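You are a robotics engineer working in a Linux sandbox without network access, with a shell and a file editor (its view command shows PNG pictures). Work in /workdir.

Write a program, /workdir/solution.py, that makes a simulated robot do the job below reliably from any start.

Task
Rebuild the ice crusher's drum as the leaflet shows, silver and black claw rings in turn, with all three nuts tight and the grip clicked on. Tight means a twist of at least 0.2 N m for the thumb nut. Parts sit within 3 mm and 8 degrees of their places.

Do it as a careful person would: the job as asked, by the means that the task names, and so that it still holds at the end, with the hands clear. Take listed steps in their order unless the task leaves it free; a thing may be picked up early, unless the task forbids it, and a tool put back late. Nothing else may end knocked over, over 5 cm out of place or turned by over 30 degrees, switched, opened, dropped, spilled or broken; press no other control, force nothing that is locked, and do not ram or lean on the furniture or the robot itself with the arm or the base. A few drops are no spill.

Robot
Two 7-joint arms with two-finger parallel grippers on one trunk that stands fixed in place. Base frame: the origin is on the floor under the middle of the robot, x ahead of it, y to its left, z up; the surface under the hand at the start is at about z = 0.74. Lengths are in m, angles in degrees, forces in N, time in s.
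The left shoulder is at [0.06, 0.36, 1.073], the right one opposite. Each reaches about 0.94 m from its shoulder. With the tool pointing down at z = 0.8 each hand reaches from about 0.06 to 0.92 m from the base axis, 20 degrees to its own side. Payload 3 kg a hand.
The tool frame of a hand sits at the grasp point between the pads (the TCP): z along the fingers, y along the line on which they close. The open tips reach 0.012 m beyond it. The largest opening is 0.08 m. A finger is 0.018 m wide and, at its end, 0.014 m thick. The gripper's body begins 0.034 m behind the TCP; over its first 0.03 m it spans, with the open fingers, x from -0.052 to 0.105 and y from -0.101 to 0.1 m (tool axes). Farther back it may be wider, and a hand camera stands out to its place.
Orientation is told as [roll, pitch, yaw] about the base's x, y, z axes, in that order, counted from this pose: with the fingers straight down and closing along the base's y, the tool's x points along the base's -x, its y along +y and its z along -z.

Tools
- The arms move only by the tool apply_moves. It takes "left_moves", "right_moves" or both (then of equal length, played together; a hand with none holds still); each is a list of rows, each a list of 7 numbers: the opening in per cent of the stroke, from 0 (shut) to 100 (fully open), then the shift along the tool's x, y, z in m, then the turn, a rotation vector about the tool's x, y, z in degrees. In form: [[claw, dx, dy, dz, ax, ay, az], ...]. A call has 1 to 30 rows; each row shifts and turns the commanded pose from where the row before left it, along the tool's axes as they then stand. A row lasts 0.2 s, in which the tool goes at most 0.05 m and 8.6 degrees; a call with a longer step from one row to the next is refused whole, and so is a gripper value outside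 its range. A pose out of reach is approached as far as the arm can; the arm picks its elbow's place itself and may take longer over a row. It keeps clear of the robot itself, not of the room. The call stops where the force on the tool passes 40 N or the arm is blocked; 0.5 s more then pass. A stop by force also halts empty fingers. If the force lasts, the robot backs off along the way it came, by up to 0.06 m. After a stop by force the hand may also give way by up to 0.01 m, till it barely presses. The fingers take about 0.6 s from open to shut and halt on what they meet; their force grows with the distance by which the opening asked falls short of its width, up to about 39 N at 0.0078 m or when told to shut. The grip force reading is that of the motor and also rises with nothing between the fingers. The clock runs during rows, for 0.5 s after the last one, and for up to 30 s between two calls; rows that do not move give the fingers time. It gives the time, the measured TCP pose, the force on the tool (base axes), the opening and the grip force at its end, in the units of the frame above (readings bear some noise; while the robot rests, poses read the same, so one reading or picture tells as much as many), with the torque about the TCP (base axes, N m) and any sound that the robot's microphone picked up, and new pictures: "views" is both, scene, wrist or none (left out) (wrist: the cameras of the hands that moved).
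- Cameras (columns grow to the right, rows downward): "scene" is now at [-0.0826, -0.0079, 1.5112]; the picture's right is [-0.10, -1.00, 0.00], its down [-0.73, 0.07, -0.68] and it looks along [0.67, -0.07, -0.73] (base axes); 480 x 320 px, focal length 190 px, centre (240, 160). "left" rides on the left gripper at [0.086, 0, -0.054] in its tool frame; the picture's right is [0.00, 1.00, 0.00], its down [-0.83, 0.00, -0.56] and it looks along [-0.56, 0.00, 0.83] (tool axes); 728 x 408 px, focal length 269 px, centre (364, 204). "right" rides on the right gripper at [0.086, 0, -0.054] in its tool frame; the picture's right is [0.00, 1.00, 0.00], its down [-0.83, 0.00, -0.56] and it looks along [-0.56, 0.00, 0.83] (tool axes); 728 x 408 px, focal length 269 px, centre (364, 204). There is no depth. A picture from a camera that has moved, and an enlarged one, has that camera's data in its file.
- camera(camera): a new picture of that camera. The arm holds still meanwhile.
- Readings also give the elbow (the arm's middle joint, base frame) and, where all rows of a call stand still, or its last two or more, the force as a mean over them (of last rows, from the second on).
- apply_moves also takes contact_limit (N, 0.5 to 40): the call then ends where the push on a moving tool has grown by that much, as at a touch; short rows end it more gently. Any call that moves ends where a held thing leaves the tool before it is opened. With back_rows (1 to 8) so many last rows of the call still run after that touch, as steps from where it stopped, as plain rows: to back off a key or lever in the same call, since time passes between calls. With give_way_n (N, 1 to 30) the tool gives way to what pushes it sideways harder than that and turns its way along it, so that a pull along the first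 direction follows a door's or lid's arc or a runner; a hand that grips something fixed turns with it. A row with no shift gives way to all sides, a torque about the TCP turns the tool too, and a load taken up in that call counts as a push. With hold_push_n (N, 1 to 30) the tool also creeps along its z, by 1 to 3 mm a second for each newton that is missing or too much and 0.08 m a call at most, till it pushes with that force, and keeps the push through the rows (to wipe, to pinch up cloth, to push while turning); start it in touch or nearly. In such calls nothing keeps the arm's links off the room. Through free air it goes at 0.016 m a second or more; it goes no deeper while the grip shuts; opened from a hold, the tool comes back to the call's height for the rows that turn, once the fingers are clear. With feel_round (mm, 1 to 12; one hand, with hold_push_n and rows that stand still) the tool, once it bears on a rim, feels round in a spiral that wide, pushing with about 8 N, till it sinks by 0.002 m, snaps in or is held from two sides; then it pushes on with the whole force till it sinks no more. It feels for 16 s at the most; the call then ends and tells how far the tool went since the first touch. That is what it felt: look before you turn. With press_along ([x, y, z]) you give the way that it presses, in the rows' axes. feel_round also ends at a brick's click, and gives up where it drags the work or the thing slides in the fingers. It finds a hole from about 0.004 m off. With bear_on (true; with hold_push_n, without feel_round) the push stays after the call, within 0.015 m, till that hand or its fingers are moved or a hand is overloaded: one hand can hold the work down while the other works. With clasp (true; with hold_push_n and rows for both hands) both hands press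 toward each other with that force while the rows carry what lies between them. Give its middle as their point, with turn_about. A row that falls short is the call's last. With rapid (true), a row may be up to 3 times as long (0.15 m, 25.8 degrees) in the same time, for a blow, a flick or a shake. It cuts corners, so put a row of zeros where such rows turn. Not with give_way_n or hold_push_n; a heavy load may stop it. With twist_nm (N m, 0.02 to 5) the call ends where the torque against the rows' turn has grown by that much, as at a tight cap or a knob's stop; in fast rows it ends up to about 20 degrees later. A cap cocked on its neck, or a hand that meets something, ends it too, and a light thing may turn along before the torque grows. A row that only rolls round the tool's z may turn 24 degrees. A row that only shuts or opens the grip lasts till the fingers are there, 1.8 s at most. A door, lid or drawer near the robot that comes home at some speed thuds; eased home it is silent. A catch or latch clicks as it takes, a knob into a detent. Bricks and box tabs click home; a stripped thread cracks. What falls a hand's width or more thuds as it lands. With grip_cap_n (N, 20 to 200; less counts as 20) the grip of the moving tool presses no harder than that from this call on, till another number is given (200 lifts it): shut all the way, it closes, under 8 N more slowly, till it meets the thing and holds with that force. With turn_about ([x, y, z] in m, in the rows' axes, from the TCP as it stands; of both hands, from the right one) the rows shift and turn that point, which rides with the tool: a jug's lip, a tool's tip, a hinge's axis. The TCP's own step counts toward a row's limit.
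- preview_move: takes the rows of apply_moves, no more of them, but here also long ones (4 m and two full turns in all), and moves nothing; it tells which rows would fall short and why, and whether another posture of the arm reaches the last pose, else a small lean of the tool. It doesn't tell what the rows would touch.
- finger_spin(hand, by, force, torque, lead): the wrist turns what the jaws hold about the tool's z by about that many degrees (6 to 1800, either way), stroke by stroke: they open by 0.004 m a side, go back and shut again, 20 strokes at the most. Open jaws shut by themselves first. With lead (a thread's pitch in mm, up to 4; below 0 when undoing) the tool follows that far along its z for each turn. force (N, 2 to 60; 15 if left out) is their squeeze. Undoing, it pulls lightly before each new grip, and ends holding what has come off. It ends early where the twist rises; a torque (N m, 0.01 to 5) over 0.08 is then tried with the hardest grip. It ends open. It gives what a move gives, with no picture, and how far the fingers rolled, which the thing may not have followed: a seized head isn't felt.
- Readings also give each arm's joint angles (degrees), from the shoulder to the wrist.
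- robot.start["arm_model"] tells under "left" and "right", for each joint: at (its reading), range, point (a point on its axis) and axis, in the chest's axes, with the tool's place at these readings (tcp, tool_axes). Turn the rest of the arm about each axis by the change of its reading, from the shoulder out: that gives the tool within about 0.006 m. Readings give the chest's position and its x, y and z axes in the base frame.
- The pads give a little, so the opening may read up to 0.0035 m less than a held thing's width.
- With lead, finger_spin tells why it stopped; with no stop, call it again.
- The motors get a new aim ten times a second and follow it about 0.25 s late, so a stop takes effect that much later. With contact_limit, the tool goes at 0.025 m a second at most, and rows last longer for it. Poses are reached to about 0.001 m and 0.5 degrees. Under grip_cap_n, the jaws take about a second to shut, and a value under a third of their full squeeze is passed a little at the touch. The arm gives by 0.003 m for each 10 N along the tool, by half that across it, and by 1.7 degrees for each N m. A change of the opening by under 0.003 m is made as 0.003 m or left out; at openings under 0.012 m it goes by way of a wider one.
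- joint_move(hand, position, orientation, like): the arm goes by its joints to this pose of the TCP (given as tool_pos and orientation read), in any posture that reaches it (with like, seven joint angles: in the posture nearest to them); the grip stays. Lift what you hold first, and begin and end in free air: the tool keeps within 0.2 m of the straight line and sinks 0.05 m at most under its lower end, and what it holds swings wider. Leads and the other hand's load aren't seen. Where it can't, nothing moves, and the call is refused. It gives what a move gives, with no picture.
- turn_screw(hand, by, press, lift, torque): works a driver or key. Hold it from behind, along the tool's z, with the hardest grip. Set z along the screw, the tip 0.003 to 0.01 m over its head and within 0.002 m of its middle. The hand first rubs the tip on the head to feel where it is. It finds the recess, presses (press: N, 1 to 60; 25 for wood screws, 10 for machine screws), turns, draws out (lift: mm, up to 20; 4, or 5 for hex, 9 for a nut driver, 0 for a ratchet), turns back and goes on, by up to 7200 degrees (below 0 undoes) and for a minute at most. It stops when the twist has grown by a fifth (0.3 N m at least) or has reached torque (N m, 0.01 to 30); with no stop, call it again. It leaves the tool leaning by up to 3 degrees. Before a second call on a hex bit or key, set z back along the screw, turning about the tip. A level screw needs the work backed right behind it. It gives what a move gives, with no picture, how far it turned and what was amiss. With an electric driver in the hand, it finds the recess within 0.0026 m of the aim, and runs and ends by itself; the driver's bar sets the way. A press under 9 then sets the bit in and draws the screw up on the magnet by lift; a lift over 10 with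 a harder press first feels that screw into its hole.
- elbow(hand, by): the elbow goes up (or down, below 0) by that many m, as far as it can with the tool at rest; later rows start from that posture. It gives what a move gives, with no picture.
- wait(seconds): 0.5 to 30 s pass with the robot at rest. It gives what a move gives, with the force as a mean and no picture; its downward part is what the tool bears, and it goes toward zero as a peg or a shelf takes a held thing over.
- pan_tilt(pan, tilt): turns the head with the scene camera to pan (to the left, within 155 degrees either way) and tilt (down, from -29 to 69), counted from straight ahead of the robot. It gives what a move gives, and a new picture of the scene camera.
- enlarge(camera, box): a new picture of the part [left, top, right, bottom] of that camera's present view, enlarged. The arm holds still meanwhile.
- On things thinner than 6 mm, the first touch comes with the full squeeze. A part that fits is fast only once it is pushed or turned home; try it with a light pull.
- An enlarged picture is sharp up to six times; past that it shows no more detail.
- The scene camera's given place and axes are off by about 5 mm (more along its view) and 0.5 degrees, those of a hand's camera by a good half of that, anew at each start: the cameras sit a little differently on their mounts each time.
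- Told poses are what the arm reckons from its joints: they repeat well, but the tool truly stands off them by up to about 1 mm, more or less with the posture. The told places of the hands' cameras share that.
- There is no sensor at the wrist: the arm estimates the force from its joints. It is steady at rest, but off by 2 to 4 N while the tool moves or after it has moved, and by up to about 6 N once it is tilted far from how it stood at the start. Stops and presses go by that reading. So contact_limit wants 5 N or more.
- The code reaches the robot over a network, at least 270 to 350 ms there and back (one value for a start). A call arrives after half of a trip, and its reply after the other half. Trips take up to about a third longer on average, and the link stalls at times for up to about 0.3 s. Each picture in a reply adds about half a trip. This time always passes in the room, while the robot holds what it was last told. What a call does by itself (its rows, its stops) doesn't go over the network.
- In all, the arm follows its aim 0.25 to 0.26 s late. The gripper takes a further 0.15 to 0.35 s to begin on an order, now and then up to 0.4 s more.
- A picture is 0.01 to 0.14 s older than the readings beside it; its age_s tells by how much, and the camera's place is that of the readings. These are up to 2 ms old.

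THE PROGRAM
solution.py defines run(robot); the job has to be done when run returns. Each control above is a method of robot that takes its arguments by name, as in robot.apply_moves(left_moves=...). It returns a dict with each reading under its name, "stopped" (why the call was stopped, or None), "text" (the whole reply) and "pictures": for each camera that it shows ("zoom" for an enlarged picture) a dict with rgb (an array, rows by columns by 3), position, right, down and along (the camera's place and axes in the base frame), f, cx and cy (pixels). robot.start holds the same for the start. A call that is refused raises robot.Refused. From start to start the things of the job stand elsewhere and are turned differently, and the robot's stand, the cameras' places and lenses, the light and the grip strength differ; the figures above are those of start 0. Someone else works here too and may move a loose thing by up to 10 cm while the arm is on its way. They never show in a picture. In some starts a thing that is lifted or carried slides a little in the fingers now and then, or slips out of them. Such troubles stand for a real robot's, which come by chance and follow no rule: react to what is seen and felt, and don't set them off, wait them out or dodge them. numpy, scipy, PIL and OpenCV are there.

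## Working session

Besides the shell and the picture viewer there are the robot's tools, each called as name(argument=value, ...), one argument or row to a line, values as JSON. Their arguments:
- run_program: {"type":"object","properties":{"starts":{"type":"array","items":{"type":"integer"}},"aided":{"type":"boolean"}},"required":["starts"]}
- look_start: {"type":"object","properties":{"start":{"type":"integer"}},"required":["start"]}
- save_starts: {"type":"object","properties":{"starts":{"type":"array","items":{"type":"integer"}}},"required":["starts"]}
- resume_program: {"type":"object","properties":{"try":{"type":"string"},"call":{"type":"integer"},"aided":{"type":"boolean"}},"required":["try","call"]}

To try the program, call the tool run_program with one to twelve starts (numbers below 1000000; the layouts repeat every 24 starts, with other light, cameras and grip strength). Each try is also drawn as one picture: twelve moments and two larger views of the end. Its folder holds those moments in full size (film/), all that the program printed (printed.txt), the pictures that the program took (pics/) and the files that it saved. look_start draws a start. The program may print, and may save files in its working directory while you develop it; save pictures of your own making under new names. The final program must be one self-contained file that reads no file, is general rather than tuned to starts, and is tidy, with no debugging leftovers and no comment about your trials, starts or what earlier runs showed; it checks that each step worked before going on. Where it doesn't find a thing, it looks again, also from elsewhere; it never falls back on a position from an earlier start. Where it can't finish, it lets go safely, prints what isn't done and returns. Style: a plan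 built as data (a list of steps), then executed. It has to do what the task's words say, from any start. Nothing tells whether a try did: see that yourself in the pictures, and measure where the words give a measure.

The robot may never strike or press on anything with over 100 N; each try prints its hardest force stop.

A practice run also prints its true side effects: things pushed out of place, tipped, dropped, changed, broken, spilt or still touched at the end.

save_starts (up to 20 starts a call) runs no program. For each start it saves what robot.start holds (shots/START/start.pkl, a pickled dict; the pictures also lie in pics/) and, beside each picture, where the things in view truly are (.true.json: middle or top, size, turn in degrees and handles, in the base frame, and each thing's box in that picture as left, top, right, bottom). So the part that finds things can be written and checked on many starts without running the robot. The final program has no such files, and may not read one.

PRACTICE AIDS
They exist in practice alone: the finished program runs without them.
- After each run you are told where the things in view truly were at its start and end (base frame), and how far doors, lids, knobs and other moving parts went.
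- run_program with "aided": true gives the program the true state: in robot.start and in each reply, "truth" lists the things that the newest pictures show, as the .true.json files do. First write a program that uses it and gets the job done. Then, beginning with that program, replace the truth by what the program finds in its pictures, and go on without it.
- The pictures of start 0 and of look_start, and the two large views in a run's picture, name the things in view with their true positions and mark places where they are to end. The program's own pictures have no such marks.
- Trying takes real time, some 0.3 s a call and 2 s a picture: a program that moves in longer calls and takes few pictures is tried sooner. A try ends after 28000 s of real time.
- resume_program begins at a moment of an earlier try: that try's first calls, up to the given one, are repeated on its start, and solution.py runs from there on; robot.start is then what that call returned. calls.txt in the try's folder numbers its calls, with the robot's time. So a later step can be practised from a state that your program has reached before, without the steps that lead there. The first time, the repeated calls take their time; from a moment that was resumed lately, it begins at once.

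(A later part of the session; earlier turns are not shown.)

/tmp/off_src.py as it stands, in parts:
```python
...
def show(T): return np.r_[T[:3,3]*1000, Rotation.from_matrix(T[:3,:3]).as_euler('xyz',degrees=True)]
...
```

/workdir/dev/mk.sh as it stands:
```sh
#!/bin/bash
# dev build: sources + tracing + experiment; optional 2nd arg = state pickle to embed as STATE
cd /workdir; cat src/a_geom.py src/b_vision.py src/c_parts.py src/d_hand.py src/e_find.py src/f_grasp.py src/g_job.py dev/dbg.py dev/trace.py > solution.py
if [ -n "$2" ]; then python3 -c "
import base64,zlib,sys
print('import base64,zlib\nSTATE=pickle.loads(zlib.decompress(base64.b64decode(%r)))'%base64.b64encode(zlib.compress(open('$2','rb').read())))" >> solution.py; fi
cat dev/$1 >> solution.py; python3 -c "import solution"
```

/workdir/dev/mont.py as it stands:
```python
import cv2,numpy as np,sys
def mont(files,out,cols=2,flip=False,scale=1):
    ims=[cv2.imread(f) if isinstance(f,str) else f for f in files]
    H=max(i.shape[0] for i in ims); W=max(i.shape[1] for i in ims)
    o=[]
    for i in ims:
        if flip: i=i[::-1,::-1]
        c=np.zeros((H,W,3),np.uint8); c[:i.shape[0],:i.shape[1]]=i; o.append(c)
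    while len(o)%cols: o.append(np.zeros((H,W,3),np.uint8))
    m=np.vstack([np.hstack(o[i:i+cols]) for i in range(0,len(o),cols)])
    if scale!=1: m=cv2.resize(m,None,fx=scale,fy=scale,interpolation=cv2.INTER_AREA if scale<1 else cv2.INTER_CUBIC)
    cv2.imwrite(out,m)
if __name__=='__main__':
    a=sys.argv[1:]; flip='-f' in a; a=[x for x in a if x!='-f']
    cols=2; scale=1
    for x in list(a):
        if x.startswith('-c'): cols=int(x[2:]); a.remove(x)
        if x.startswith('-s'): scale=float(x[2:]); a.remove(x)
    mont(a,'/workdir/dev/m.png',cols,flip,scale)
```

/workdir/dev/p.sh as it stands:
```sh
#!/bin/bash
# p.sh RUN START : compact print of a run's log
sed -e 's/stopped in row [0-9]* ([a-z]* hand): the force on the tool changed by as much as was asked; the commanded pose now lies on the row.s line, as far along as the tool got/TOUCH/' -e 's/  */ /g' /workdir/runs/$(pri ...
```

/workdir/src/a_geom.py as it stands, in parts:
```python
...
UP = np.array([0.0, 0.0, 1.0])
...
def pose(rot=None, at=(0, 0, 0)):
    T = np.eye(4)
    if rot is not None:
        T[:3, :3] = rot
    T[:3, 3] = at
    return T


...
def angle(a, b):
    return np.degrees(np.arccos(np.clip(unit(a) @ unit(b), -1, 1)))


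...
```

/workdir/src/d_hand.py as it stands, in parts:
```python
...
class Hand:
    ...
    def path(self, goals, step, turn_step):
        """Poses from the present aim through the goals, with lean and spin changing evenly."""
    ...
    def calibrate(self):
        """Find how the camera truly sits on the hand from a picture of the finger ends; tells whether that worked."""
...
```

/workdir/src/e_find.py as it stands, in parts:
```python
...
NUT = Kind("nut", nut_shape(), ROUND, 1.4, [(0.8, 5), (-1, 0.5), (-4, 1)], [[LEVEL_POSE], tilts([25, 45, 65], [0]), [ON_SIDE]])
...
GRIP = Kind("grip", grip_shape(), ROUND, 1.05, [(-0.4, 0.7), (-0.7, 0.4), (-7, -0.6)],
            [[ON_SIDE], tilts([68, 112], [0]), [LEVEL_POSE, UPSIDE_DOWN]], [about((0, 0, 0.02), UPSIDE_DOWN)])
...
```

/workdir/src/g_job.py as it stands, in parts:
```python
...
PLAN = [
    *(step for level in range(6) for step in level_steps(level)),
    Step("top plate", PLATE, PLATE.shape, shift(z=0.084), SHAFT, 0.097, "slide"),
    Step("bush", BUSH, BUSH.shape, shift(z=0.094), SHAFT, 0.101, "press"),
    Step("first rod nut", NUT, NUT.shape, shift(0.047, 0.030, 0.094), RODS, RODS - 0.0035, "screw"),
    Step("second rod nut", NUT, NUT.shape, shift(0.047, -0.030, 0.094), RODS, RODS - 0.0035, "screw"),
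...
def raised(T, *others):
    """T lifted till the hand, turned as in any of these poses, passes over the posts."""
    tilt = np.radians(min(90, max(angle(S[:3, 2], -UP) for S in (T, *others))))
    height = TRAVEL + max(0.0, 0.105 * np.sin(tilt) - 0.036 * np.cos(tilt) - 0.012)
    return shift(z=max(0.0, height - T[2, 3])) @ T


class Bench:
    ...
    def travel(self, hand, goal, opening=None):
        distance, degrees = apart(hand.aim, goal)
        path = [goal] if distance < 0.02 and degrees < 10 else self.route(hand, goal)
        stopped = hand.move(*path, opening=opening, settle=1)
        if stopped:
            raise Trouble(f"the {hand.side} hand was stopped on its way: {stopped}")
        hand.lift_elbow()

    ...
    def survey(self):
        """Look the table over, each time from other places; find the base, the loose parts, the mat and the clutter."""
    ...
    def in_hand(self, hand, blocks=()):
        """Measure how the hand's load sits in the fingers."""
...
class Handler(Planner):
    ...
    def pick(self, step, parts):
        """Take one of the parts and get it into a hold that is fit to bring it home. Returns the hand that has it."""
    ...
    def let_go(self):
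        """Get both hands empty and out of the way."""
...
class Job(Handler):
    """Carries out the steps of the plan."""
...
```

```bash
cd /workdir && cat > dev/e10.py <<'EOF'
def run(robot):
    import traceback
    job=Job(robot); job.calibrate(); job.survey()
    hard=[(PLAN[14],p) for p in job.loose if p.kind is NUT and 10<angle(p.pose[:3,2],UP)<170]+[(PLAN[-1],p) for p in job.loose if p.kind is GRIP]
    for step,part in hard:
        job.misses=[]
        try:
            hand=job.pick(step,[part]); job.travel(hand,raised(hand.aim)); job.in_hand(hand); print('HELD',step.name,show(hand.load.pose))
        except Exception as t: traceback.print_exc(limit=-2) if not isinstance(t,Trouble) else print('TROUBLE',t)
        job.let_go()
EOF
dev/mk.sh e10.py
```

```text
(no output)
```

run_program(
  starts=[1,3,5,6,8],
  aided=true,
)

```text
start 1: the program ran to its end; ended at 266 s after 125 calls; force stops 0; side effects: none; picture: runs/025_start1/film.png
truly, at the start (base frame, m): silver claw ring middle [0.616, 0.305, 0.759], turned -90.0 degrees; comb piece middle [0.612, -0.209, 0.759], turned -87.0 degrees; black claw ring middle [0.718, 0.205, 0.759], turned -73.0 degrees; comb piece middle [0.594, -0.324, 0.76], turned -35.0 degrees; silver claw ring middle [0.832, 0.313, 0.759], turned 79.0 degrees; comb piece middle [0.718, -0.209, 0.759], turned -92.0 degrees; black claw ring middle [0.606, 0.172, 0.759], turned 116.0 degrees; comb piece middle [0.507, -0.166, 0.747], turned 2.0 degrees; silver claw ring middle [0.818, 0.17, 0.759], turned -18.0 degrees; comb piece middle [0.822, -0.209, 0.759], turned -86.0 degrees; black claw ring middle [0.718, 0.305, 0.759], turned -5.0 degrees; comb piece middle [0.719, -0.299, 0.759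], turned 55.0 degrees; top plate middle [0.813, -0.129, 0.757], turned -90.0 degrees; brass bush middle [0.668, -0.12, 0.763], turned 37.0 degrees; crank arm middle [0.633, 0.042, 0.767], turned 114.0 degrees; thumb nut middle [0.526, -0.008, 0.746], turned 113.0 degrees
truly, at the end (base frame, m): silver claw ring middle [0.616, 0.305, 0.759], turned -90.0 degrees; comb piece middle [0.612, -0.209, 0.759], turned -87.0 degrees; black claw ring middle [0.718, 0.205, 0.759], turned -73.0 degrees; comb piece middle [0.594, -0.324, 0.76], turned -35.0 degrees; silver claw ring middle [0.832, 0.313, 0.759], turned 79.0 degrees; comb piece middle [0.718, -0.209, 0.759], turned -92.0 degrees; black claw ring middle [0.606, 0.172, 0.759], turned 116.0 degrees; comb piece middle [0.507, -0.166, 0.747], turned 2.0 degrees; silver claw ring middle [0.818, 0.17, 0.759], turned -18.0 degrees; comb piece middle [0.822, -0.209, 0.759], turned -86.0 degrees; black claw ring middle [0.718, 0.305, 0.759], turned -5.0 degrees; comb piece middle [0.719, -0.299, 0.759], turned 55.0 degrees; top plate middle [0.813, -0.128, 0.757], turned -90.0 degrees; brass bush middle [0.668, -0.12, 0.763], turned 37.0 degrees; crank arm middle [0.633, 0.042, 0.767], turned 114.0 degrees; thumb nut middle [0.526, -0.008, 0.746], turned 113.0 degrees
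[-0.04 -0.    0.04  0.02 -0.06  0.53] w 26.1
   ! r 142s [601.3 -77.1 765.6] F [ 0.3 -3.7  0.5] w 26.1 stopped in row 12 (right hand): the force on the tool changed by as much as was asked; the commanded pose now lies on the row's line, as far along as the tool got
145s set down nut [600.99 -77.43 752.    -0.     0.     0.  ] tool [601.2 -77.7 825.5   0.2  -0.2  59.9]
150s grip: NO CHOICE
  inhand 0.73 [-0.66 -0.52 -0.49  0.18  0.   -0.04] w 8.3
171s holds base [757.49  13.71 766.77  -0.    -0.18 -89.82] [-0.5 -0.3  2.5]
  inhand 0.82 [-0.01 -0.04  0.41 -0.14 -0.68 -0.15] w 8.3
   ! l 180s [659.3 257.2 901. ] F [ -1.6   0.  -12.4] w 8.3 stopped in row 8 (left hand): the force on the tool changed by as much as was asked; the commanded pose now lies on the row's line, as far along as the tool got
   ! l 182s [659.1 257.4 900.9] F [ 0.  -0.3 -9.4] w 8.3 stopped in row 3 (left hand): the force on the tool changed by as much as was asked; the commanded pose now lies on the row's line, as far along as the tool got
186s set down base [661.46 257.27 779.69  -0.     0.   -89.77] tool [658.6 257.1 960.   -0.1  -0.1  -0. ]
186s grip: left aside at [836.   6. 770.] spin 174 [ -3. -30.] in part [ 0.  6. 24.] lean 60 skew 42 w 22 open 58 crowd 0.4
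  inspect 0.69 [ 853.73  -10.82  763.19   89.15   20.27 -137.13] 
  inhand 0.74 [  6.6   -1.77   3.38 -13.51  -0.09  -6.48] w 21.1
   ! l 220s [676.9 124.4 769.5] F [-1.9 -1.3  2.6] w 20.9 stopped in row 12 (left hand): the force on the tool changed by as much as was asked; the commanded pose now lies on the row's line, as far along as the tool got
223s set down grip [692.93 151.18 762.98  90.     0.   -31.2 ] tool [ 661.6   98.3  821.7    0.    29.9 -120. ]
223s grip: left aside at [678. 126. 766.] spin 59 [0. 0.] in part [ 0.  3. 29.] lean 90 skew 0 w 22 open 34 crowd 0.0
  inspect 0.68 [691.87 151.62 763.06  90.03  -1.97 -30.93] 
  inhand 0.79 [-0.22  0.24 -0.62 -0.02  0.31 -0.06] w 20.9
   ! l 254s [678.3 126.1 766.2] F [-1.3  1.6  2.1] w 20.9 stopped in row 12 (left hand): the force on the tool changed by as much as was asked; the commanded pose now lies on the row's line, as far along as the tool got
257s set down grip [692.37 150.86 763.    90.    -0.   -29.69] tool [678.3 126.  825.9   0.   -0.2  60.1]
257s grip: left aside at [678. 126. 766.] spin 60 [0. 0.] in part [ 0.  3. 29.] lean 90 skew 0 w 22 open 34 crowd 0.0
  inspect 0.07 [695.63 159.42 762.97  84.78   0.41 -29.57] 
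TROUBLE the grip is not where it was seen

start 3: the program ran to its end; ended at 356 s after 144 calls; force stops 0; side effects: none; picture: runs/025_start3/film.png
truly, at the start (base frame, m): silver claw ring middle [0.512, 0.333, 0.757], turned -105.0 degrees; comb piece middle [0.545, -0.239, 0.759], turned -111.0 degrees; black claw ring middle [0.661, 0.251, 0.759], turned -178.0 degrees; comb piece middle [0.511, -0.327, 0.751], turned -123.0 degrees; silver claw ring middle [0.817, 0.308, 0.759], turned -167.0 degrees; comb piece middle [0.483, -0.01, 0.747], turned -131.0 degrees; black claw ring middle [0.554, 0.229, 0.759], turned 102.0 degrees; comb piece middle [0.641, -0.249, 0.759], turned -70.0 degrees; silver claw ring middle [0.763, 0.17, 0.759], turned -107.0 degrees; comb piece middle [0.738, -0.218, 0.759], turned 104.0 degrees; black claw ring middle [0.645, 0.346, 0.759], turned -37.0 degrees; comb piece middle [0.774, -0.281, 0.759], turned -93.0 degrees; top plate middle [0.763, -0.129, 0.757], turned -90.0 degrees; brass bush middle [0.528, -0.157, 0.763], turned 173.0 degrees; crank arm middle [0.657, 0.113, 0.767], turned 157.0 degrees; thumb nut middle [0.461, -0.095, 0.746], turned 29.0 degrees
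truly, at the end (base frame, m): silver claw ring middle [0.512, 0.333, 0.757], turned -105.0 degrees; comb piece middle [0.545, -0.239, 0.759], turned -111.0 degrees; black claw ring middle [0.661, 0.251, 0.759], turned -178.0 degrees; comb piece middle [0.51, -0.327, 0.751], turned -123.0 degrees; silver claw ring middle [0.817, 0.308, 0.759], turned -168.0 degrees; comb piece middle [0.483, -0.01, 0.747], turned -131.0 degrees; black claw ring middle [0.554, 0.229, 0.759], turned 102.0 degrees; comb piece middle [0.641, -0.249, 0.759], turned -70.0 degrees; silver claw ring middle [0.763, 0.17, 0.759], turned -107.0 degrees; comb piece middle [0.738, -0.218, 0.759], turned 104.0 degrees; black claw ring middle [0.645, 0.346, 0.759], turned -36.0 degrees; comb piece middle [0.774, -0.281, 0.759], turned -93.0 degrees; top plate middle [0.763, -0.129, 0.757], turned -90.0 degrees; brass bush middle [0.528, -0.157, 0.763], turned 173.0 degrees; crank arm middle [0.657, 0.113, 0.767], turned 157.0 degrees; thumb nut middle [0.461, -0.095, 0.746], turned 29.0 degrees
 by as much as was asked; the commanded pose now lies on the row's line, as far along as the tool got
  inhand 0.77 [ 0.32  0.01  1.34 -0.08 -1.04  0.28] w 8.5
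   ! l 210s [708.4  14.1 893.3] F [ -2.1  -1.2 -11.7] w 8.5 stopped in row 8 (left hand): the force on the tool changed by as much as was asked; the commanded pose now lies on the row's line, as far along as the tool got
   push 10 {} [708.4  14.1 893.3] -> [708.3  14.1 893.2] [-4.8  0.2 -4.8] 
   ! l 214s [708.5  14.5 891.7] F [ -1.8  -1.5 -13.4] w 8.5 stopped in row 3 (left hand): the force on the tool changed by as much as was asked; the commanded pose now lies on the row's line, as far along as the tool got
   push 8 {'twist_nm': 0.4} [708.5  14.5 891.7] -> [708.3  14.  890.9] [-0.9 -0.9 -9. ] 
   ! l 221s [708.3  14.1 890.9] F [  0.   -1.2 -10.7] w 8.5 stopped in row 3 (left hand): the force on the tool changed by as much as was asked; the commanded pose now lies on the row's line, as far along as the tool got
   push 10 {'feel_round': 2} [708.3  14.1 890.9] -> [709.1  13.6 891.7] [-0.6  2.7 -7.2] the left tool went since the first touch: [0.0009, -0.0002, 0.0009]
   ! l 240s [708.7  13.8 891.8] F [ -2.9   1.  -10.5] w 8.5 stopped in row 3 (left hand): the force on the tool changed by as much as was asked; the commanded pose now lies on the row's line, as far along as the tool got
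  inhand 0.76 [ 1.28  0.01  1.25 -0.01 -0.79 -0.07] w 8.5
   ! short l 245s [710.5  14.3 889.2  -0.4   2.3   0.2] goal [709.68  14.86 886.81  -0.25   2.65   0.12] [21.1 46.7  9.2 75.5 -6.  60.2 30.8] 
251s renested [708.04  14.74 765.63  -0.     0.   -89.74]
251s grip: left over at [543.  73. 768.] spin 30 [-0.  0.] in part [ 0.  5. 12.] lean 90 skew 0 w 22 open 34 crowd 0.0
  inspect 0.78 [533.09  66.52 762.74  90.27   1.6  120.55] 
  inhand 0.86 [ 0.04 -0.22  0.1   0.2  -0.19 -0.72] w 20.9
  inhand 0.83 [-0.04 -0.02 -0.   -0.26  0.01  0.15] w 20.9
  inhand 0.75 [ 0.02  0.3  -0.14  0.18 -0.16  0.03] w 45.3
  inhand 0.72 [ 0.51  0.13 -0.91  0.24 -0.3  -0.96] w 20.9
HELD grip [   0.17   -0.04   35.6   179.88    0.09 -166.01]
  inhand 0.72 [ 0.32  0.01 -0.2  -0.02 -0.11 -2.62] w 20.9
   ! r 349s [ 615.7 -153.2  788.1] F [-0.4  0.7 -0.5] w 20.9 stopped in row 12 (right hand): the force on the tool changed by as much as was asked; the commanded pose now lies on the row's line, as far along as the tool got
352s set down grip [ 615.42 -153.6   752.     -0.     -0.      0.  ] tool [ 616.  -153.6  848.1    0.1    0.    60. ]

start 5: the program ran to its end; ended at 226 s after 84 calls; force stops 0; side effects: none; picture: runs/025_start5/film.png
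truly, at the start (base frame, m): silver claw ring middle [0.508, 0.395, 0.756], turned -160.0 degrees; comb piece middle [0.562, -0.159, 0.759], turned -87.0 degrees; black claw ring middle [0.668, 0.255, 0.759], turned -73.0 degrees; comb piece middle [0.53, -0.233, 0.759], turned 56.0 degrees; silver claw ring middle [0.77, 0.355, 0.759], turned -56.0 degrees; comb piece middle [0.677, -0.247, 0.759], turned -92.0 degrees; black claw ring middle [0.578, 0.237, 0.759], turned 178.0 degrees; comb piece middle [0.49, -0.059, 0.747], turned 12.0 degrees; silver claw ring middle [0.77, 0.255, 0.759], turned -22.0 degrees; comb piece middle [0.772, -0.159, 0.759], turned -86.0 degrees; black claw ring middle [0.668, 0.355, 0.759], turned -5.0 degrees; comb piece middle [0.774, -0.231, 0.759], turned -93.0 degrees; top plate middle [0.763, -0.079, 0.757], turned -90.0 degrees; brass bush middle [0.488, -0.15, 0.751], turned 49.0 degrees; crank arm middle [0.523, 0.153, 0.767], turned -166.0 degrees; thumb nut middle [0.526, 0.061, 0.758], turned 18.0 degrees
truly, at the end (base frame, m): silver claw ring middle [0.508, 0.395, 0.756], turned -160.0 degrees; comb piece middle [0.562, -0.159, 0.759], turned -87.0 degrees; black claw ring middle [0.668, 0.255, 0.759], turned -73.0 degrees; comb piece middle [0.53, -0.233, 0.759], turned 56.0 degrees; silver claw ring middle [0.77, 0.355, 0.759], turned -56.0 degrees; comb piece middle [0.677, -0.247, 0.759], turned -92.0 degrees; black claw ring middle [0.578, 0.237, 0.759], turned 178.0 degrees; comb piece middle [0.49, -0.059, 0.747], turned 12.0 degrees; silver claw ring middle [0.77, 0.255, 0.759], turned -22.0 degrees; comb piece middle [0.772, -0.159, 0.759], turned -86.0 degrees; black claw ring middle [0.668, 0.355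, 0.759], turned -5.0 degrees; comb piece middle [0.774, -0.231, 0.759], turned -93.0 degrees; top plate middle [0.763, -0.079, 0.757], turned -90.0 degrees; brass bush middle [0.488, -0.15, 0.751], turned 49.0 degrees; crank arm middle [0.523, 0.153, 0.767], turned -166.0 degrees; thumb nut middle [0.526, 0.061, 0.758], turned 18.0 degrees
mount left [-0.06 -0.38  0.68 -0.1  -0.07 -0.24] 0.65
mount right [-4.21 -2.73 -0.05 -0.21  0.08 -0.01] 0.80
survey 57s [708.57  66.6  766.77   0.36   0.29 -89.91] top :33 comb:31 bush:29 ringS:24 comb:24 comb:24 comb:22 ringS:22 ring:21 ring:21 ring:18 ringS:16 comb:15 nut:15 comb:14 cran:10 nut:8 nut:-1 grip:-5
57s first rod nut: NO CHOICE
TROUBLE there is no way to take the nut
92s grip: left over at [754. 161. 767.] spin -121 [ 5. -3.] in part [ 0.  3. 12.] lean 90 skew 0 w 22 open 34 crowd 0.3
  inspect 0.60 [768.   185.75 763.45 -89.49 -17.66 147.08] 
125s grip: left over at [761. 175. 768.] spin -123 [12. -8.] in part [ 0.  5. 13.] lean 75 skew 0 w 22 open 34 crowd 0.3
  inspect 0.72 [767.73 185.48 762.77  90.07   0.29 -33.14] 
  inhand 0.77 [-1.14  0.31 -0.25  0.61 -0.28 -0.16] w 20.3
  inhand 0.79 [ 0.04 -0.09 -0.08 -0.89 -0.2  -0.24] w 20.3
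  inhand 0.73 [ 0.57 -0.39 -0.38  0.04 -0.33 -0.26] w 44.9
  inhand 0.76 [ 0.31 -0.04 -0.09  0.04 -0.35 -0.31] w 20.7
HELD grip [  7.32  -0.16  35.27 165.36   0.05 -90.3 ]
  inhand 0.77 [-0.08 -0.07  0.05 -0.8   0.04 -2.62] w 20.7
   ! r 216s [ 651.4 -113.9  788.2] F [-0.4  0.8 -0.4] w 20.7 stopped in row 12 (right hand): the force on the tool changed by as much as was asked; the commanded pose now lies on the row's line, as far along as the tool got
220s set down grip [ 651.48 -111.78  752.      0.     -0.      0.  ] tool [ 651.1 -130.1  846.5    0.   -15.    89.8]

start 6: the program ran to its end; ended at 313 s after 123 calls; force stops 0; side effects: none; picture: runs/025_start6/film.png
truly, at the start (base frame, m): silver claw ring middle [0.554, 0.258, 0.759], turned -74.0 degrees; comb piece middle [0.529, -0.261, 0.759], turned -93.0 degrees; black claw ring middle [0.668, 0.155, 0.759], turned -73.0 degrees; comb piece middle [0.564, -0.331, 0.759], turned -94.0 degrees; silver claw ring middle [0.764, 0.284, 0.759], turned -20.0 degrees; comb piece middle [0.668, -0.259, 0.759], turned -92.0 degrees; black claw ring middle [0.527, 0.138, 0.759], turned -7.0 degrees; comb piece middle [0.668, -0.331, 0.759], turned -88.0 degrees; silver claw ring middle [0.77, 0.155, 0.759], turned -22.0 degrees; comb piece middle [0.772, -0.259, 0.759], turned -86.0 degrees; black claw ring middle [0.668, 0.255, 0.759], turned -5.0 degrees; comb piece middle [0.776, -0.363, 0.759], turned 168.0 degrees; top plate middle [0.763, -0.179, 0.757], turned -90.0 degrees; brass bush middle [0.553, -0.21, 0.763], turned -175.0 degrees; crank arm middle [0.727, 0.064, 0.767], turned -177.0 degrees; thumb nut middle [0.511, -0.05, 0.753], turned -110.0 degrees
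truly, at the end (base frame, m): silver claw ring middle [0.554, 0.258, 0.759], turned -74.0 degrees; comb piece middle [0.529, -0.261, 0.759], turned -93.0 degrees; black claw ring middle [0.668, 0.155, 0.759], turned -73.0 degrees; comb piece middle [0.564, -0.331, 0.759], turned -94.0 degrees; silver claw ring middle [0.764, 0.284, 0.759], turned -20.0 degrees; comb piece middle [0.668, -0.259, 0.759], turned -92.0 degrees; black claw ring middle [0.527, 0.138, 0.759], turned -7.0 degrees; comb piece middle [0.668, -0.331, 0.759], turned -88.0 degrees; silver claw ring middle [0.77, 0.155, 0.759], turned -22.0 degrees; comb piece middle [0.772, -0.259, 0.759], turned -86.0 degrees; black claw ring middle [0.668, 0.255, 0.759], turned -5.0 degrees; comb piece middle [0.776, -0.363, 0.759], turned 168.0 degrees; top plate middle [0.763, -0.179, 0.757], turned -90.0 degrees; brass bush middle [0.553, -0.21, 0.763], turned -175.0 degrees; crank arm middle [0.727, 0.064, 0.767], turned -177.0 degrees; thumb nut middle [0.578, -0.084, 0.758], turned -163.0 degrees
e tool got
  inhand 0.84 [ 0.13 -0.2  -0.74 -0.94  1.59  0.58] w 25.7
HELD first rod nut [   1.01    0.17   16.4  -178.66    1.4    75.71]
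  inhand 0.84 [ 0.03  0.01 -0.04  0.08  0.05  0.62] w 25.7
   ! r 118s [577.9 -82.7 768.7] F [0.4 0.9 1.4] w 25.7 stopped in row 12 (right hand): the force on the tool changed by as much as was asked; the commanded pose now lies on the row's line, as far along as the tool got
121s set down nut [578.27 -83.68 752.     0.     0.    -0.  ] tool [577.8 -83.  828.9   0.   -0.1 119.9]
126s first rod nut: right home at [ 505. -126.  760.] spin -173 [ -6. -47.] in part [ 0.  0. 16.] lean 0 skew 0 w 27 open 34 crowd 1.9
  inspect 0.71 [ 516.35 -127.03  749.11   49.15    6.55  -97.93] 
   ! r 142s [ 503.4 -126.9  760.5] F [-2.   2.3  2.2] w 33.5 stopped in row 8 (right hand): the force on the tool changed by as much as was asked; the commanded pose now lies on the row's line, as far along as the tool got
  inhand 0.82 [-0.3  -0.09 -0.73  0.3  -0.3  -1.32] w 26.1
HELD first rod nut [ -0.33  -0.1   15.58 179.55  -0.1  103.5 ]
  inhand 0.81 [ 0.01  0.   -0.01 -0.02  0.02 -0.02] w 26.1
   ! r 160s [546.   43.4 767.8] F [-1.5  0.6  3.1] w 26.1 stopped in row 12 (right hand): the force on the tool changed by as much as was asked; the commanded pose now lies on the row's line, as far along as the tool got
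163s set down nut [545.93  43.65 752.     0.     0.     0.  ] tool [545.9  43.4 828.    0.1   0.2 120.2]
169s grip: left over at [626.  91. 768.] spin -104 [-1.  0.] in part [ 0.  5. 12.] lean 90 skew 0 w 22 open 34 crowd 0.0
  inspect 0.69 [621.89  62.14 761.45 -90.17  -1.29 -14.58] 
239s grip: right over at [625.  74. 768.] spin 75 [-0.  0.] in part [ 0.  5. 12.] lean 90 skew 0 w 22 open 34 crowd 0.0
  inspect 0.75 [621.78  63.38 762.51  89.75  -1.99 165.3 ] 
  inhand 0.82 [ 2.12 -0.32 -0.18 -1.5   0.16  0.08] w 21.1
  inhand 0.83 [-0.13  0.06  0.08  0.35 -0.19 -0.03] w 21.1
  inhand 0.77 [-0.91  0.13  1.41 -0.18  0.12 -1.3 ] w 44.9
  inhand 0.67 [-0.21 -0.46 -0.08 -0.39  0.24  2.58] w 21.1
HELD grip [   0.25    0.22   36.35 -179.6    -0.45 -162.52]
  inhand 0.61 [ 0.03  0.02 -0.01  0.07 -0.01  0.66] w 21.1
   ! l 304s [604.   91.9 787.8] F [-1.6  0.2  3.1] w 21.1 stopped in row 12 (left hand): the force on the tool changed by as much as was asked; the commanded pose now lies on the row's line, as far along as the tool got
307s set down grip [604.25  92.06 752.     0.    -0.     0.  ] tool [ 604.1   91.8  847.7   -0.1    0.  -119.9]

start 8: the program ran to its end; ended at 221 s after 82 calls; force stops 0; side effects: none; picture: runs/025_start8/film.png
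truly, at the start (base frame, m): silver claw ring middle [0.566, 0.205, 0.759], turned -90.0 degrees; comb piece middle [0.584, -0.225, 0.759], turned -178.0 degrees; black claw ring middle [0.673, 0.065, 0.759], turned 82.0 degrees; comb piece middle [0.454, -0.273, 0.747], turned -29.0 degrees; silver claw ring middle [0.816, 0.23, 0.759], turned 4.0 degrees; comb piece middle [0.454, -0.373, 0.747], turned 26.0 degrees; black claw ring middle [0.554, 0.055, 0.759], turned 121.0 degrees; comb piece middle [0.642, -0.377, 0.759], turned 72.0 degrees; silver claw ring middle [0.77, 0.105, 0.759], turned -22.0 degrees; comb piece middle [0.775, -0.21, 0.759], turned -73.0 degrees; black claw ring middle [0.673, 0.241, 0.759], turned -31.0 degrees; comb piece middle [0.745, -0.393, 0.759], turned 176.0 degrees; top plate middle [0.675, -0.219, 0.757], turned -178.0 degrees; brass bush middle [0.619, -0.138, 0.763], turned 169.0 degrees; crank arm middle [0.577, -0.054, 0.767], turned -121.0 degrees; thumb nut middle [0.554, -0.367, 0.758], turned 81.0 degrees
truly, at the end (base frame, m): silver claw ring middle [0.566, 0.205, 0.759], turned -90.0 degrees; comb piece middle [0.584, -0.225, 0.759], turned -178.0 degrees; black claw ring middle [0.673, 0.065, 0.759], turned 82.0 degrees; comb piece middle [0.454, -0.273, 0.747], turned -29.0 degrees; silver claw ring middle [0.816, 0.23, 0.759], turned 4.0 degrees; comb piece middle [0.454, -0.373, 0.747], turned 26.0 degrees; black claw ring middle [0.554, 0.055, 0.759], turned 121.0 degrees; comb piece middle [0.642, -0.377, 0.759], turned 72.0 degrees; silver claw ring middle [0.77, 0.105, 0.759], turned -22.0 degrees; comb piece middle [0.775, -0.21, 0.759], turned -73.0 degrees; black claw ring middle [0.673, 0.241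, 0.759], turned -31.0 degrees; comb piece middle [0.745, -0.393, 0.759], turned 176.0 degrees; top plate middle [0.675, -0.219, 0.757], turned -178.0 degrees; brass bush middle [0.619, -0.138, 0.763], turned 169.0 degrees; crank arm middle [0.577, -0.054, 0.767], turned -121.0 degrees; thumb nut middle [0.554, -0.367, 0.758], turned 81.0 degrees
mount left [-1.66  1.01  3.88 -0.13  0.13 -0.13] 0.81
mount right [ 0.67 -1.23 -0.57 -0.18 -0.   -0.01] 0.74
survey 55s [707.14 -83.94 767.03   0.06  -0.05 -89.9 ] bush:52 top :45 ringS:39 ring:38 comb:34 ring:33 ringS:32 ringS:29 nut:27 cran:24 ring:22 comb:19 nut:19 comb:18 comb:16 grip:14 comb:13 nut:10 comb:8
89s grip: left over at [581. 288. 755.] spin -99 [30. -5.] in part [ 0.  4. 10.] lean 120 skew 0 w 22 open 34 crowd 3.5
  inspect 0.66 [585.96 318.61 750.46 -89.91  -3.74 169.81] 
95s grip: left aside at [580. 286. 758.] spin -100 [29. -5.] in part [ 0.  6. 33.] lean 60 skew 0 w 22 open 34 crowd 2.9
  inspect 0.66 [585.93 318.48 750.97  90.39   2.3  -10.32] 
  inhand 0.75 [-0.14 -0.42 -0.44 -1.75  0.   -1.18] w 20.8
   ! l 144s [632.  141.2 769.6] F [-1.1 -0.4  0.4] w 20.8 stopped in row 12 (left hand): the force on the tool changed by as much as was asked; the commanded pose now lies on the row's line, as far along as the tool got
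147s set down grip [648.24 169.21 762.99  90.    -0.   -30.01] tool [ 617.   115.2  821.2    0.2   30.1 -120. ]
147s grip: left over at [642. 159. 768.] spin -120 [ 0. -0.] in part [ 0.  5. 12.] lean 90 skew 0 w 22 open 34 crowd 0.0
  inspect 0.79 [647.97 170.29 762.89  89.94   2.28 -30.08] 
  inhand 0.81 [-0.17  0.35 -0.12  0.36  0.03 -0.2 ] w 20.8
   ! l 198s [ 539.3   48.8 1051.7] F [ 0.6 -1.5 -1.2] w 20.5 the left forearm leant on something, up to 39 N stopped in row 13 (left hand): the arm was blocked; the commanded pose is now the measured one
TROUBLE the left hand was stopped on its way: stopped in row 13 (left hand): the arm was blocked; the commanded pose is now the measured one
  inhand 0.83 [0.15 0.17 0.04 1.51 0.05 0.01] w 20.5
   ! short l 211s [ 642.1  158.8  768.1    0.2   -0.1 -120.2] goal [ 641.87  158.83  764.83   -0.      0.   -120.  ] [  6.3  40.2  12.5 110.4 -15.5  30.9 -91. ] 
216s set down grip [648.27 169.26 762.99  90.    -0.   -30.18] tool [ 642.1  159.   828.3    0.1   -0.1 -120.1]
```

```bash
cd /workdir && dev/p.sh 25 3 200 | head -32; dev/p.sh 25 1 200 | head -14; grep -n "" runs/025_start8/calls.txt | sed -n 70,82p | cut -c1-330
```

```text
mount left [ 0.6 -3.04 -1.78 0.05 0.07 0.13] 0.77
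mount right [ 0.3 -1.5 -7.62 -0.09 -0.05 -0.15] 0.75
survey 55s [708.9 15.83 764.82 -0.09 0.21 -89.9 ] ringS:36 bush:35 nut:35 top :32 ring:31 comb:28 ring:28 nut:26 comb:25 comb:22 ring:21 ringS:20 comb:19 cran:17 nut:16 comb:11 grip:8 ringS:2 comb:-6
55s grip: NO CHOICE
 inhand 0.75 [ 0.92 -0.32 -0.5 0.04 -0.1 -0.08] w 8.3
99s holds base [708.04 14.74 765.63 0.1 -0.04 -89.74] [-0.1 -2.1 1.2]
 inhand 0.73 [ 0.03 -0.07 0.55 -0.07 -0.7 -0.16] w 8.5
 ! short l 109s [ 632.1 -141.8 887.3 0. -0.2 -30. ] goal [ 630.5 -142.1 884.4 -0. 0. -30. ] [ 29.8 52.1 17.6 68.2 -15.8 61.7 18.4] 
115s set down base [ 632.6 -141.77 765.73 0. 0. -119.68] tool [ 631.2 -141.6 947.5 -0.1 -0.1 -30. ]
121s grip: right aside at [796. -43. 771.] spin -29 [ -6. -11.] in part [ 0. 7. 22.] lean 75 skew 0 w 22 open 34 crowd 0.5
 inspect 0.72 [ 778.86 -34. 763.79 -91.04 -1.06 -119.93] 
126s grip: right aside at [796. -44. 770.] spin -30 [ -7. -13.] in part [ 0. 7. 18.] lean 105 skew 0 w 22 open 34 crowd 0.4
 inspect 0.68 [779.54 -34.28 762.85 89.83 2.22 60.36] 
 inhand 0.87 [0.65 0.11 0. 0.35 0.65 0.07] w 21.2
 ! r 148s [548.7 76.3 770.3] F [ 0.2 -0.1 1.6] w 21.2 TOUCH
151s set down grip [532.37 66.86 763. 90. 0. 119.94] tool [534.9 68.5 827.9 -0.1 -15.1 30. ]
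 inhand 0.85 [ 0.3 -0.77 -0.39 -0.1 0.08 0.04] w 8.3
169s holds base [ 632.24 -141.46 765.48 -0.08 0.1 -119.81] [ 0.2 -0.6 1.5]
 inhand 0.79 [ 0.21 0.08 0.25 -0.03 -1.11 -0.36] w 8.5
 ! l 175s [708.2 14.3 891.6] F [ -1.4 -0.6 -11.6] w 8.5 TOUCH
 push 10 {} [708.2 14.3 891.6] -> [708.1 14.4 891.4] [-4.1 0.9 -3. ] 
 ! l 179s [708.2 14.3 891.3] F [ -1.7 -0.3 -10.4] w 8.5 TOUCH
 push 8 {'twist_nm': 0.4} [708.2 14.3 891.3] -> [707.9 14. 890.2] [-0.9 -1. -8.2] 
 ! l 186s [707.8 14. 890.2] F [-0.7 -1. -9.8] w 8.5 TOUCH
 push 10 {'feel_round': 2} [707.8 14. 890.2] -> [707.7 13.9 890.6] [ 0.9 3.1 -7.2] the left tool went since the first touch: [-0.0001, 0.0, 0.0005]
 ! l 204s [707.9 13.8 890.6] F [ 0.6 0. -11.6] w 8.5 TOUCH
 inhand 0.77 [ 0.32 0.01 1.34 -0.08 -1.04 0.28] w 8.5
 ! l 210s [708.4 14.1 893.3] F [ -2.1 -1.2 -11.7] w 8.5 TOUCH
 push 10 {} [708.4 14.1 893.3] -> [708.3 14.1 893.2] [-4.8 0.2 -4.8] 
 ! l 214s [708.5 14.5 891.7] F [ -1.8 -1.5 -13.4] w 8.5 TOUCH
 push 8 {'twist_nm': 0.4} [708.5 14.5 891.7] -> [708.3 14. 890.9] [-0.9 -0.9 -9. ] 
 ! l 221s [708.3 14.1 890.9] F [ 0. -1.2 -10.7] w 8.5 TOUCH
mount left [-1.38 3.11 6.33 -0.04 -0.36 -0.05] 0.78
mount right [-0.48 0.91 1.69 0.05 0.18 0.31] 0.83
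survey 58s [756.71 16.17 768.59 0.1 0.05 -89.75] comb:36 top :36 ring:36 comb:36 bush:32 ringS:31 ringS:29 ringS:27 cran:26 ring:25 comb:25 nut:22 nut:20 ring:17 comb:15 comb:14 grip:3 comb:-15 nut:-2
58s first rod nut: right aside at [ 553. -146. 763.] spin -2 [0. 0.] in part [ 0. 10. 6.] lean 90 skew 0 w 27 open 39 crowd 1.5
 inspect 0.84 [ 558.57 -146.82 753.36 90.42 -1.61 -92.25] 
 inhand 0.78 [-0.57 -0.35 0.31 0.56 -0.36 0.05] w 25.2
 ! r 113s [602.5 -70.3 772.4] F [-1.3 -2.6 3.7] w 25.2 TOUCH
116s set down nut [602.54 -69.2 752. 0. 0. -0. ] tool [602.8 -28.1 814.7 0. 44.9 89.8]
116s first rod nut: right home at [603. -69. 766.] spin 75 [ 0. -0.] in part [ 0. 0. 14.] lean 0 skew 0 w 27 open 39 crowd 0.0
 inspect 0.81 [602.28 -67.19 751.62 -0.35 -0.04 3.58] 
 inhand 0.84 [ 0.86 -0.25 -0.02 -0.24 -0.15 -0.47] w 26.1
HELD first rod nut [ 0.54 0.06 13.6 -179.59 -0.3 -105.37]
 inhand 0.84 [-0.04 -0. 0.04 0.02 -0.06 0.53] w 26.1
 ! r 142s [601.3 -77.1 765.6] F [ 0.3 -3.7 0.5] w 26.1 TOUCH
70:70 193.3 s preview_move
71:71 198.3 s apply_moves
72:72 199.6 s apply_moves
73:73 199.8 s enlarge
74:74 200.5 s preview_move
75:75 204.6 s apply_moves
76:76 205.8 s apply_moves
77:77 207.8 s elbow
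78:78 211.0 s apply_moves
79:79 212.7 s apply_moves
80:80 214.3 s apply_moves
81:81 215.5 s apply_moves
82:82 220.5 s apply_moves
```

View /workdir/runs/025_start8/film.png

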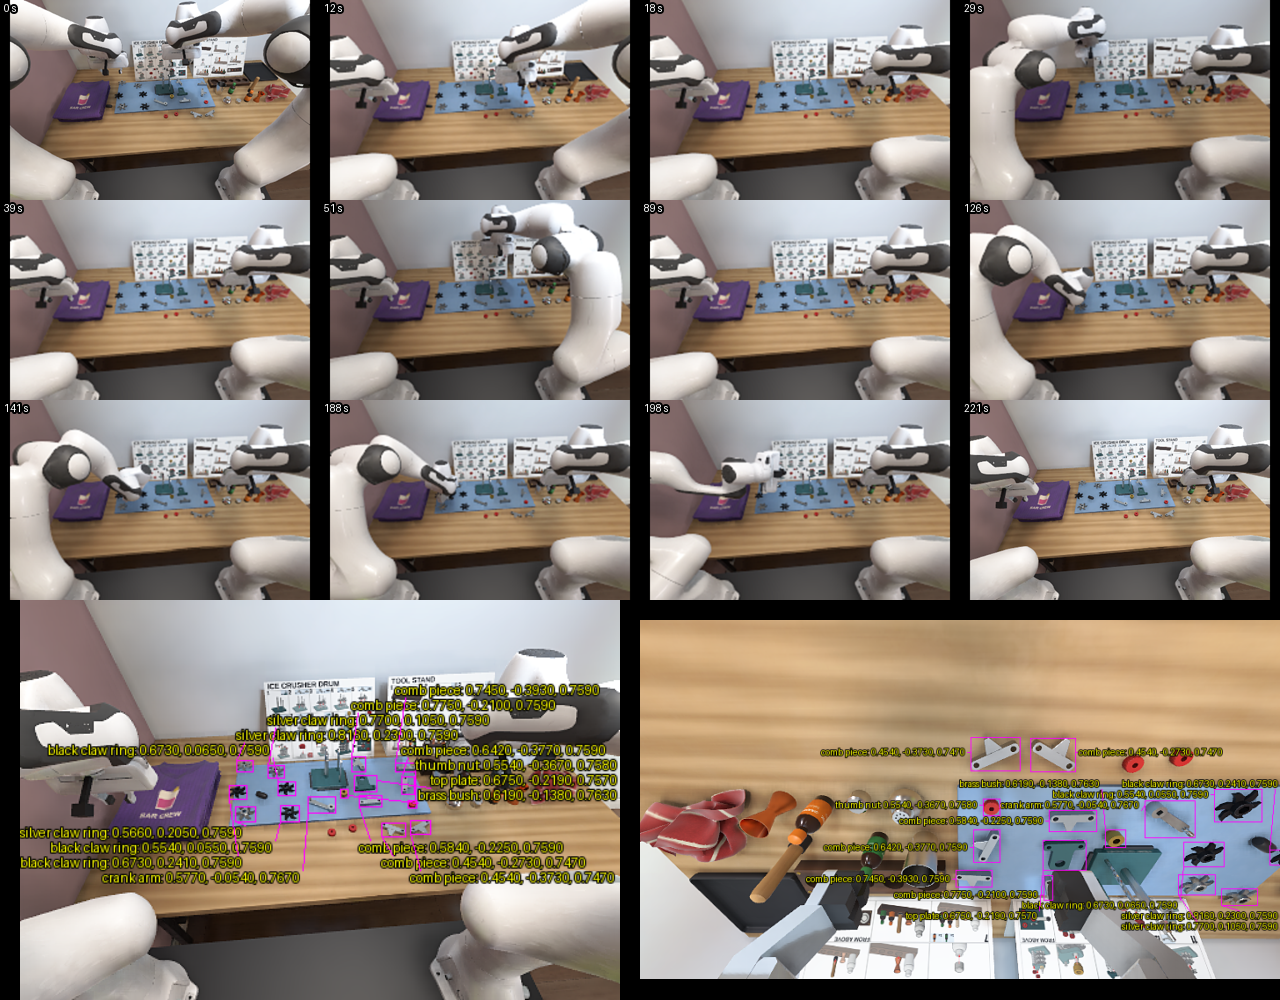

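```bash
cd /workdir && python3 - <<'EOF'
import pickle,numpy as np,cv2,json,glob,sys
sys.path.insert(0,'dev')
from mont import mont
ims=[]
for s in (8,2,7,1):
    st=pickle.load(open(f'shots/{s}/start.pkl','rb')); p=st['pictures']['scene']
    im=cv2.resize(p['rgb'][:,:,::-1],None,fx=1.7,fy=1.7,interpolation=cv2.INTER_CUBIC)
    R=np.stack([p['right'],p['down'],p['along']],1)
    def pr(q):
        l=(np.array(q)-p['position'])@R; return tuple(int(v) for v in (l[:2]/l[2]*p['f']+(p['cx'],p['cy']))*1.7)
    for y in (0.6,0.7,0.8,0.9):
        cv2.line(im,pr((0.3,y,0.74)),pr((1.0,y,0.74)),(0,0,255),1); cv2.putText(im,str(y),pr((0.3,y,0.74)),0,0.4,(0,255,255),1)
    for x in (0.2,0.3,0.4):
        cv2.line(im,pr((x,-0.5,0.74)),pr((x,0.5,0.74)),(0,255,0),1); cv2.putText(im,str(x),pr((x,0,0.74)),0,0.4,(0,255,255),1)
    cv2.putText(im,str(s),(10,30),0,1,(0,0,255),2); ims.append(im)
mont(ims,'dev/m.png',2)
st=pickle.load(open('shots/8/start.pkl','rb'))
print(json.dumps(st['arm_model']['left'],default=lambda a:np.round(a,4).tolist()))
EOF
head -c 1500 runs/025_start8/calls.txt; ls runs/025_start8
```

```text
{"at": [10.18, 5.98, 4.59, 119.59, -0.59, 54.43, 15.07], "range": [[-164.0, 164.0], [-99.0, 99.0], [-164.0, 164.0], [6.0, 174.0], [-164.0, 164.0], [-33.0, 179.0], [-209.0, 119.0]], "point": [[0.06, 0.36, 0.0], [0.06, 0.36, 0.0], [0.0924, 0.3542, 0.3143], [0.1717, 0.3332, 0.3057], [0.5199, 0.2402, 0.1496], [0.5199, 0.2402, 0.1496], [0.6049, 0.2173, 0.0426]], "axis": [[0.0, 0.0, -1.0], [0.1768, 0.9842, 0.0], [-0.1025, 0.0184, -0.9946], [0.2545, 0.967, -0.0083], [-0.7856, 0.2118, 0.5814], [0.2603, 0.9655, 0.0], [-0.0004, 0.0001, 1.0]], "slides": [false, false, false, false, false, false, false], "tcp": [0.605, 0.2173, -0.0574], "tool_axes": [[-1.0, 0.0004, -0.0004], [0.0004, 1.0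, -0.0001], [0.0004, -0.0001, -1.0]]}
1 2.6 s apply_moves
2 4.4 s apply_moves
3 6.4 s apply_moves
4 6.7 s enlarge
5 9.5 s apply_moves
6 12.4 s apply_moves
7 14.6 s apply_moves
8 15.1 s enlarge
9 17.7 s apply_moves
10 19.7 s apply_moves
11 19.9 s camera
12 21.5 s apply_moves
13 21.9 s camera
14 23.4 s apply_moves
15 23.8 s camera
16 25.5 s apply_moves
17 25.9 s camera
18 28.2 s apply_moves
19 28.6 s camera
20 30.9 s apply_moves
21 31.2 s camera
22 33.6 s apply_moves
23 34.0 s camera
24 35.5 s apply_moves
25 35.9 s camera
26 38.9 s apply_moves
27 40.7 s apply_moves
28 41.1 s camera
29 42.8 s apply_moves
30 43.1 s camera
31 44.9 s apply_moves
32 45.2 s camera
33 46.8 s apply_moves
34 47.1 s camera
35 49.5 s apply_moves
36 49.8 s camera
37 51.4 s apply_moves
38 51.7 s camera
39 53.5 s apply_moves
40 53.8 s camera
41 55.4 s apply_moves
42 55.7 s camera
43 89.3 s apply_moves
44 89.7 s preview_move
45 94.9 s apply_moves
46 95.3 s enlarge
47 125.7 s preview_move
48 126.9 s apply_moves
49 127.3 s enlarge
50 129.2 s apply_moves
51 132.6 s apply_moves
52 134.0 s apply_moves
53 135.6 s apply_moves
54 137.4 s apply_moves
55 137.7 s enlarge
56 138.3 s preview_move
57 140.9 s apply_moves
58 144.2 s apply_moves
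59 145.4 s apply_moves
60 147.0 s apply_moves
61 177.4 s preview_move
62 180.8 s apply_moves
63 181.2 s enlarge
64 183.2 s apply_moves
65 186.6 s apply_moves
66 188.0 s apply_moves
67 189.7 s apply_moves
68 191.4 s apply_moves
69 191.8 s enlarge
70 193.3 s preview_move
71 198.3 s apply_moves
72 199.6 s apply_moves
73 199.calls.txt
d001_pads.jpg
d002_pads.jpg
d003_views.pkl
d004_map.jpg
d005_inspect.jpg
d006_inspect.jpg
d007_inhand.jpg
d008_inspect.jpg
d009_inhand.jpg
d010_inhand.jpg
film
film.png
pics
printed.txt
solution.py
```

View /workdir/dev/m.png

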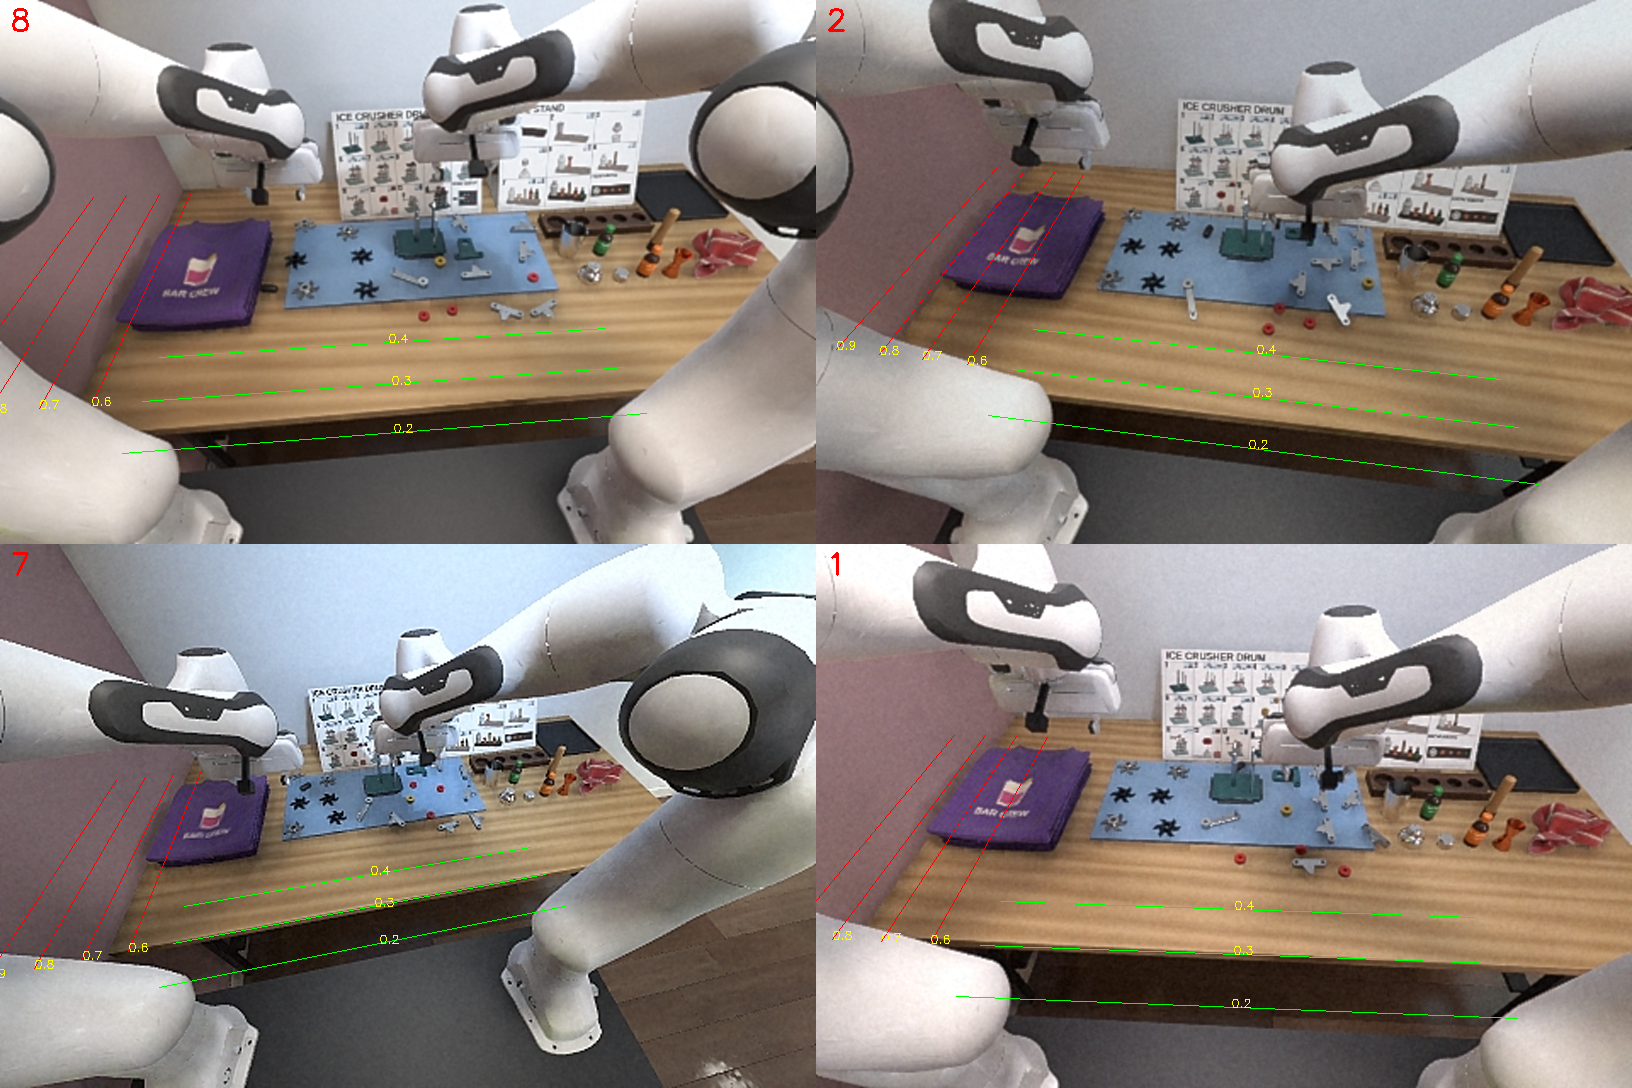

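```bash
cd /workdir && ls runs/025_start3 runs/025_start3/film | tr '\n' ' '; ls runs/025_start3/pics | grep png | tail -22 | tr '\n' ' '
```

```text
runs/025_start3: calls.txt d001_pads.jpg d002_pads.jpg d003_views.pkl d004_map.jpg d005_inhand.jpg d006_inhand.jpg d007_inspect.jpg d008_inspect.jpg d009_inhand.jpg d010_inhand.jpg d011_inhand.jpg d012_inhand.jpg d013_inhand.jpg d014_inspect.jpg d015_inhand.jpg d016_inhand.jpg d017_inhand.jpg d018_inhand.jpg d019_inhand.jpg film film.png pics printed.txt solution.py  runs/025_start3/film: 00_0s.png 01_18s.png 02_30s.png 03_49s.png 04_94s.png 05_112s.png 06_128s.png 07_156s.png 08_203s.png 09_281s.png 10_314s.png 11_356s.png 041_right.png 043_right.png 046_right.png 048_right.png 051_right.png 055_zoom.png 060_zoom.png 063_zoom.png 076_zoom.png 080_zoom.png 087_zoom.png 098_zoom.png 103_zoom.png 105_zoom.png 116_zoom.png 127_zoom.png 135_zoom.png 141_zoom.png 148_zoom.png 151_zoom.png 159_zoom.png 165_zoom.png 
```

```bash
cd /workdir/runs/025_start3 && python3 ../../dev/mont.py -c2 d005_inhand.jpg d006_inhand.jpg d007_inspect.jpg d011_inhand.jpg d012_inhand.jpg d013_inhand.jpg
```

```text
(no output)
```

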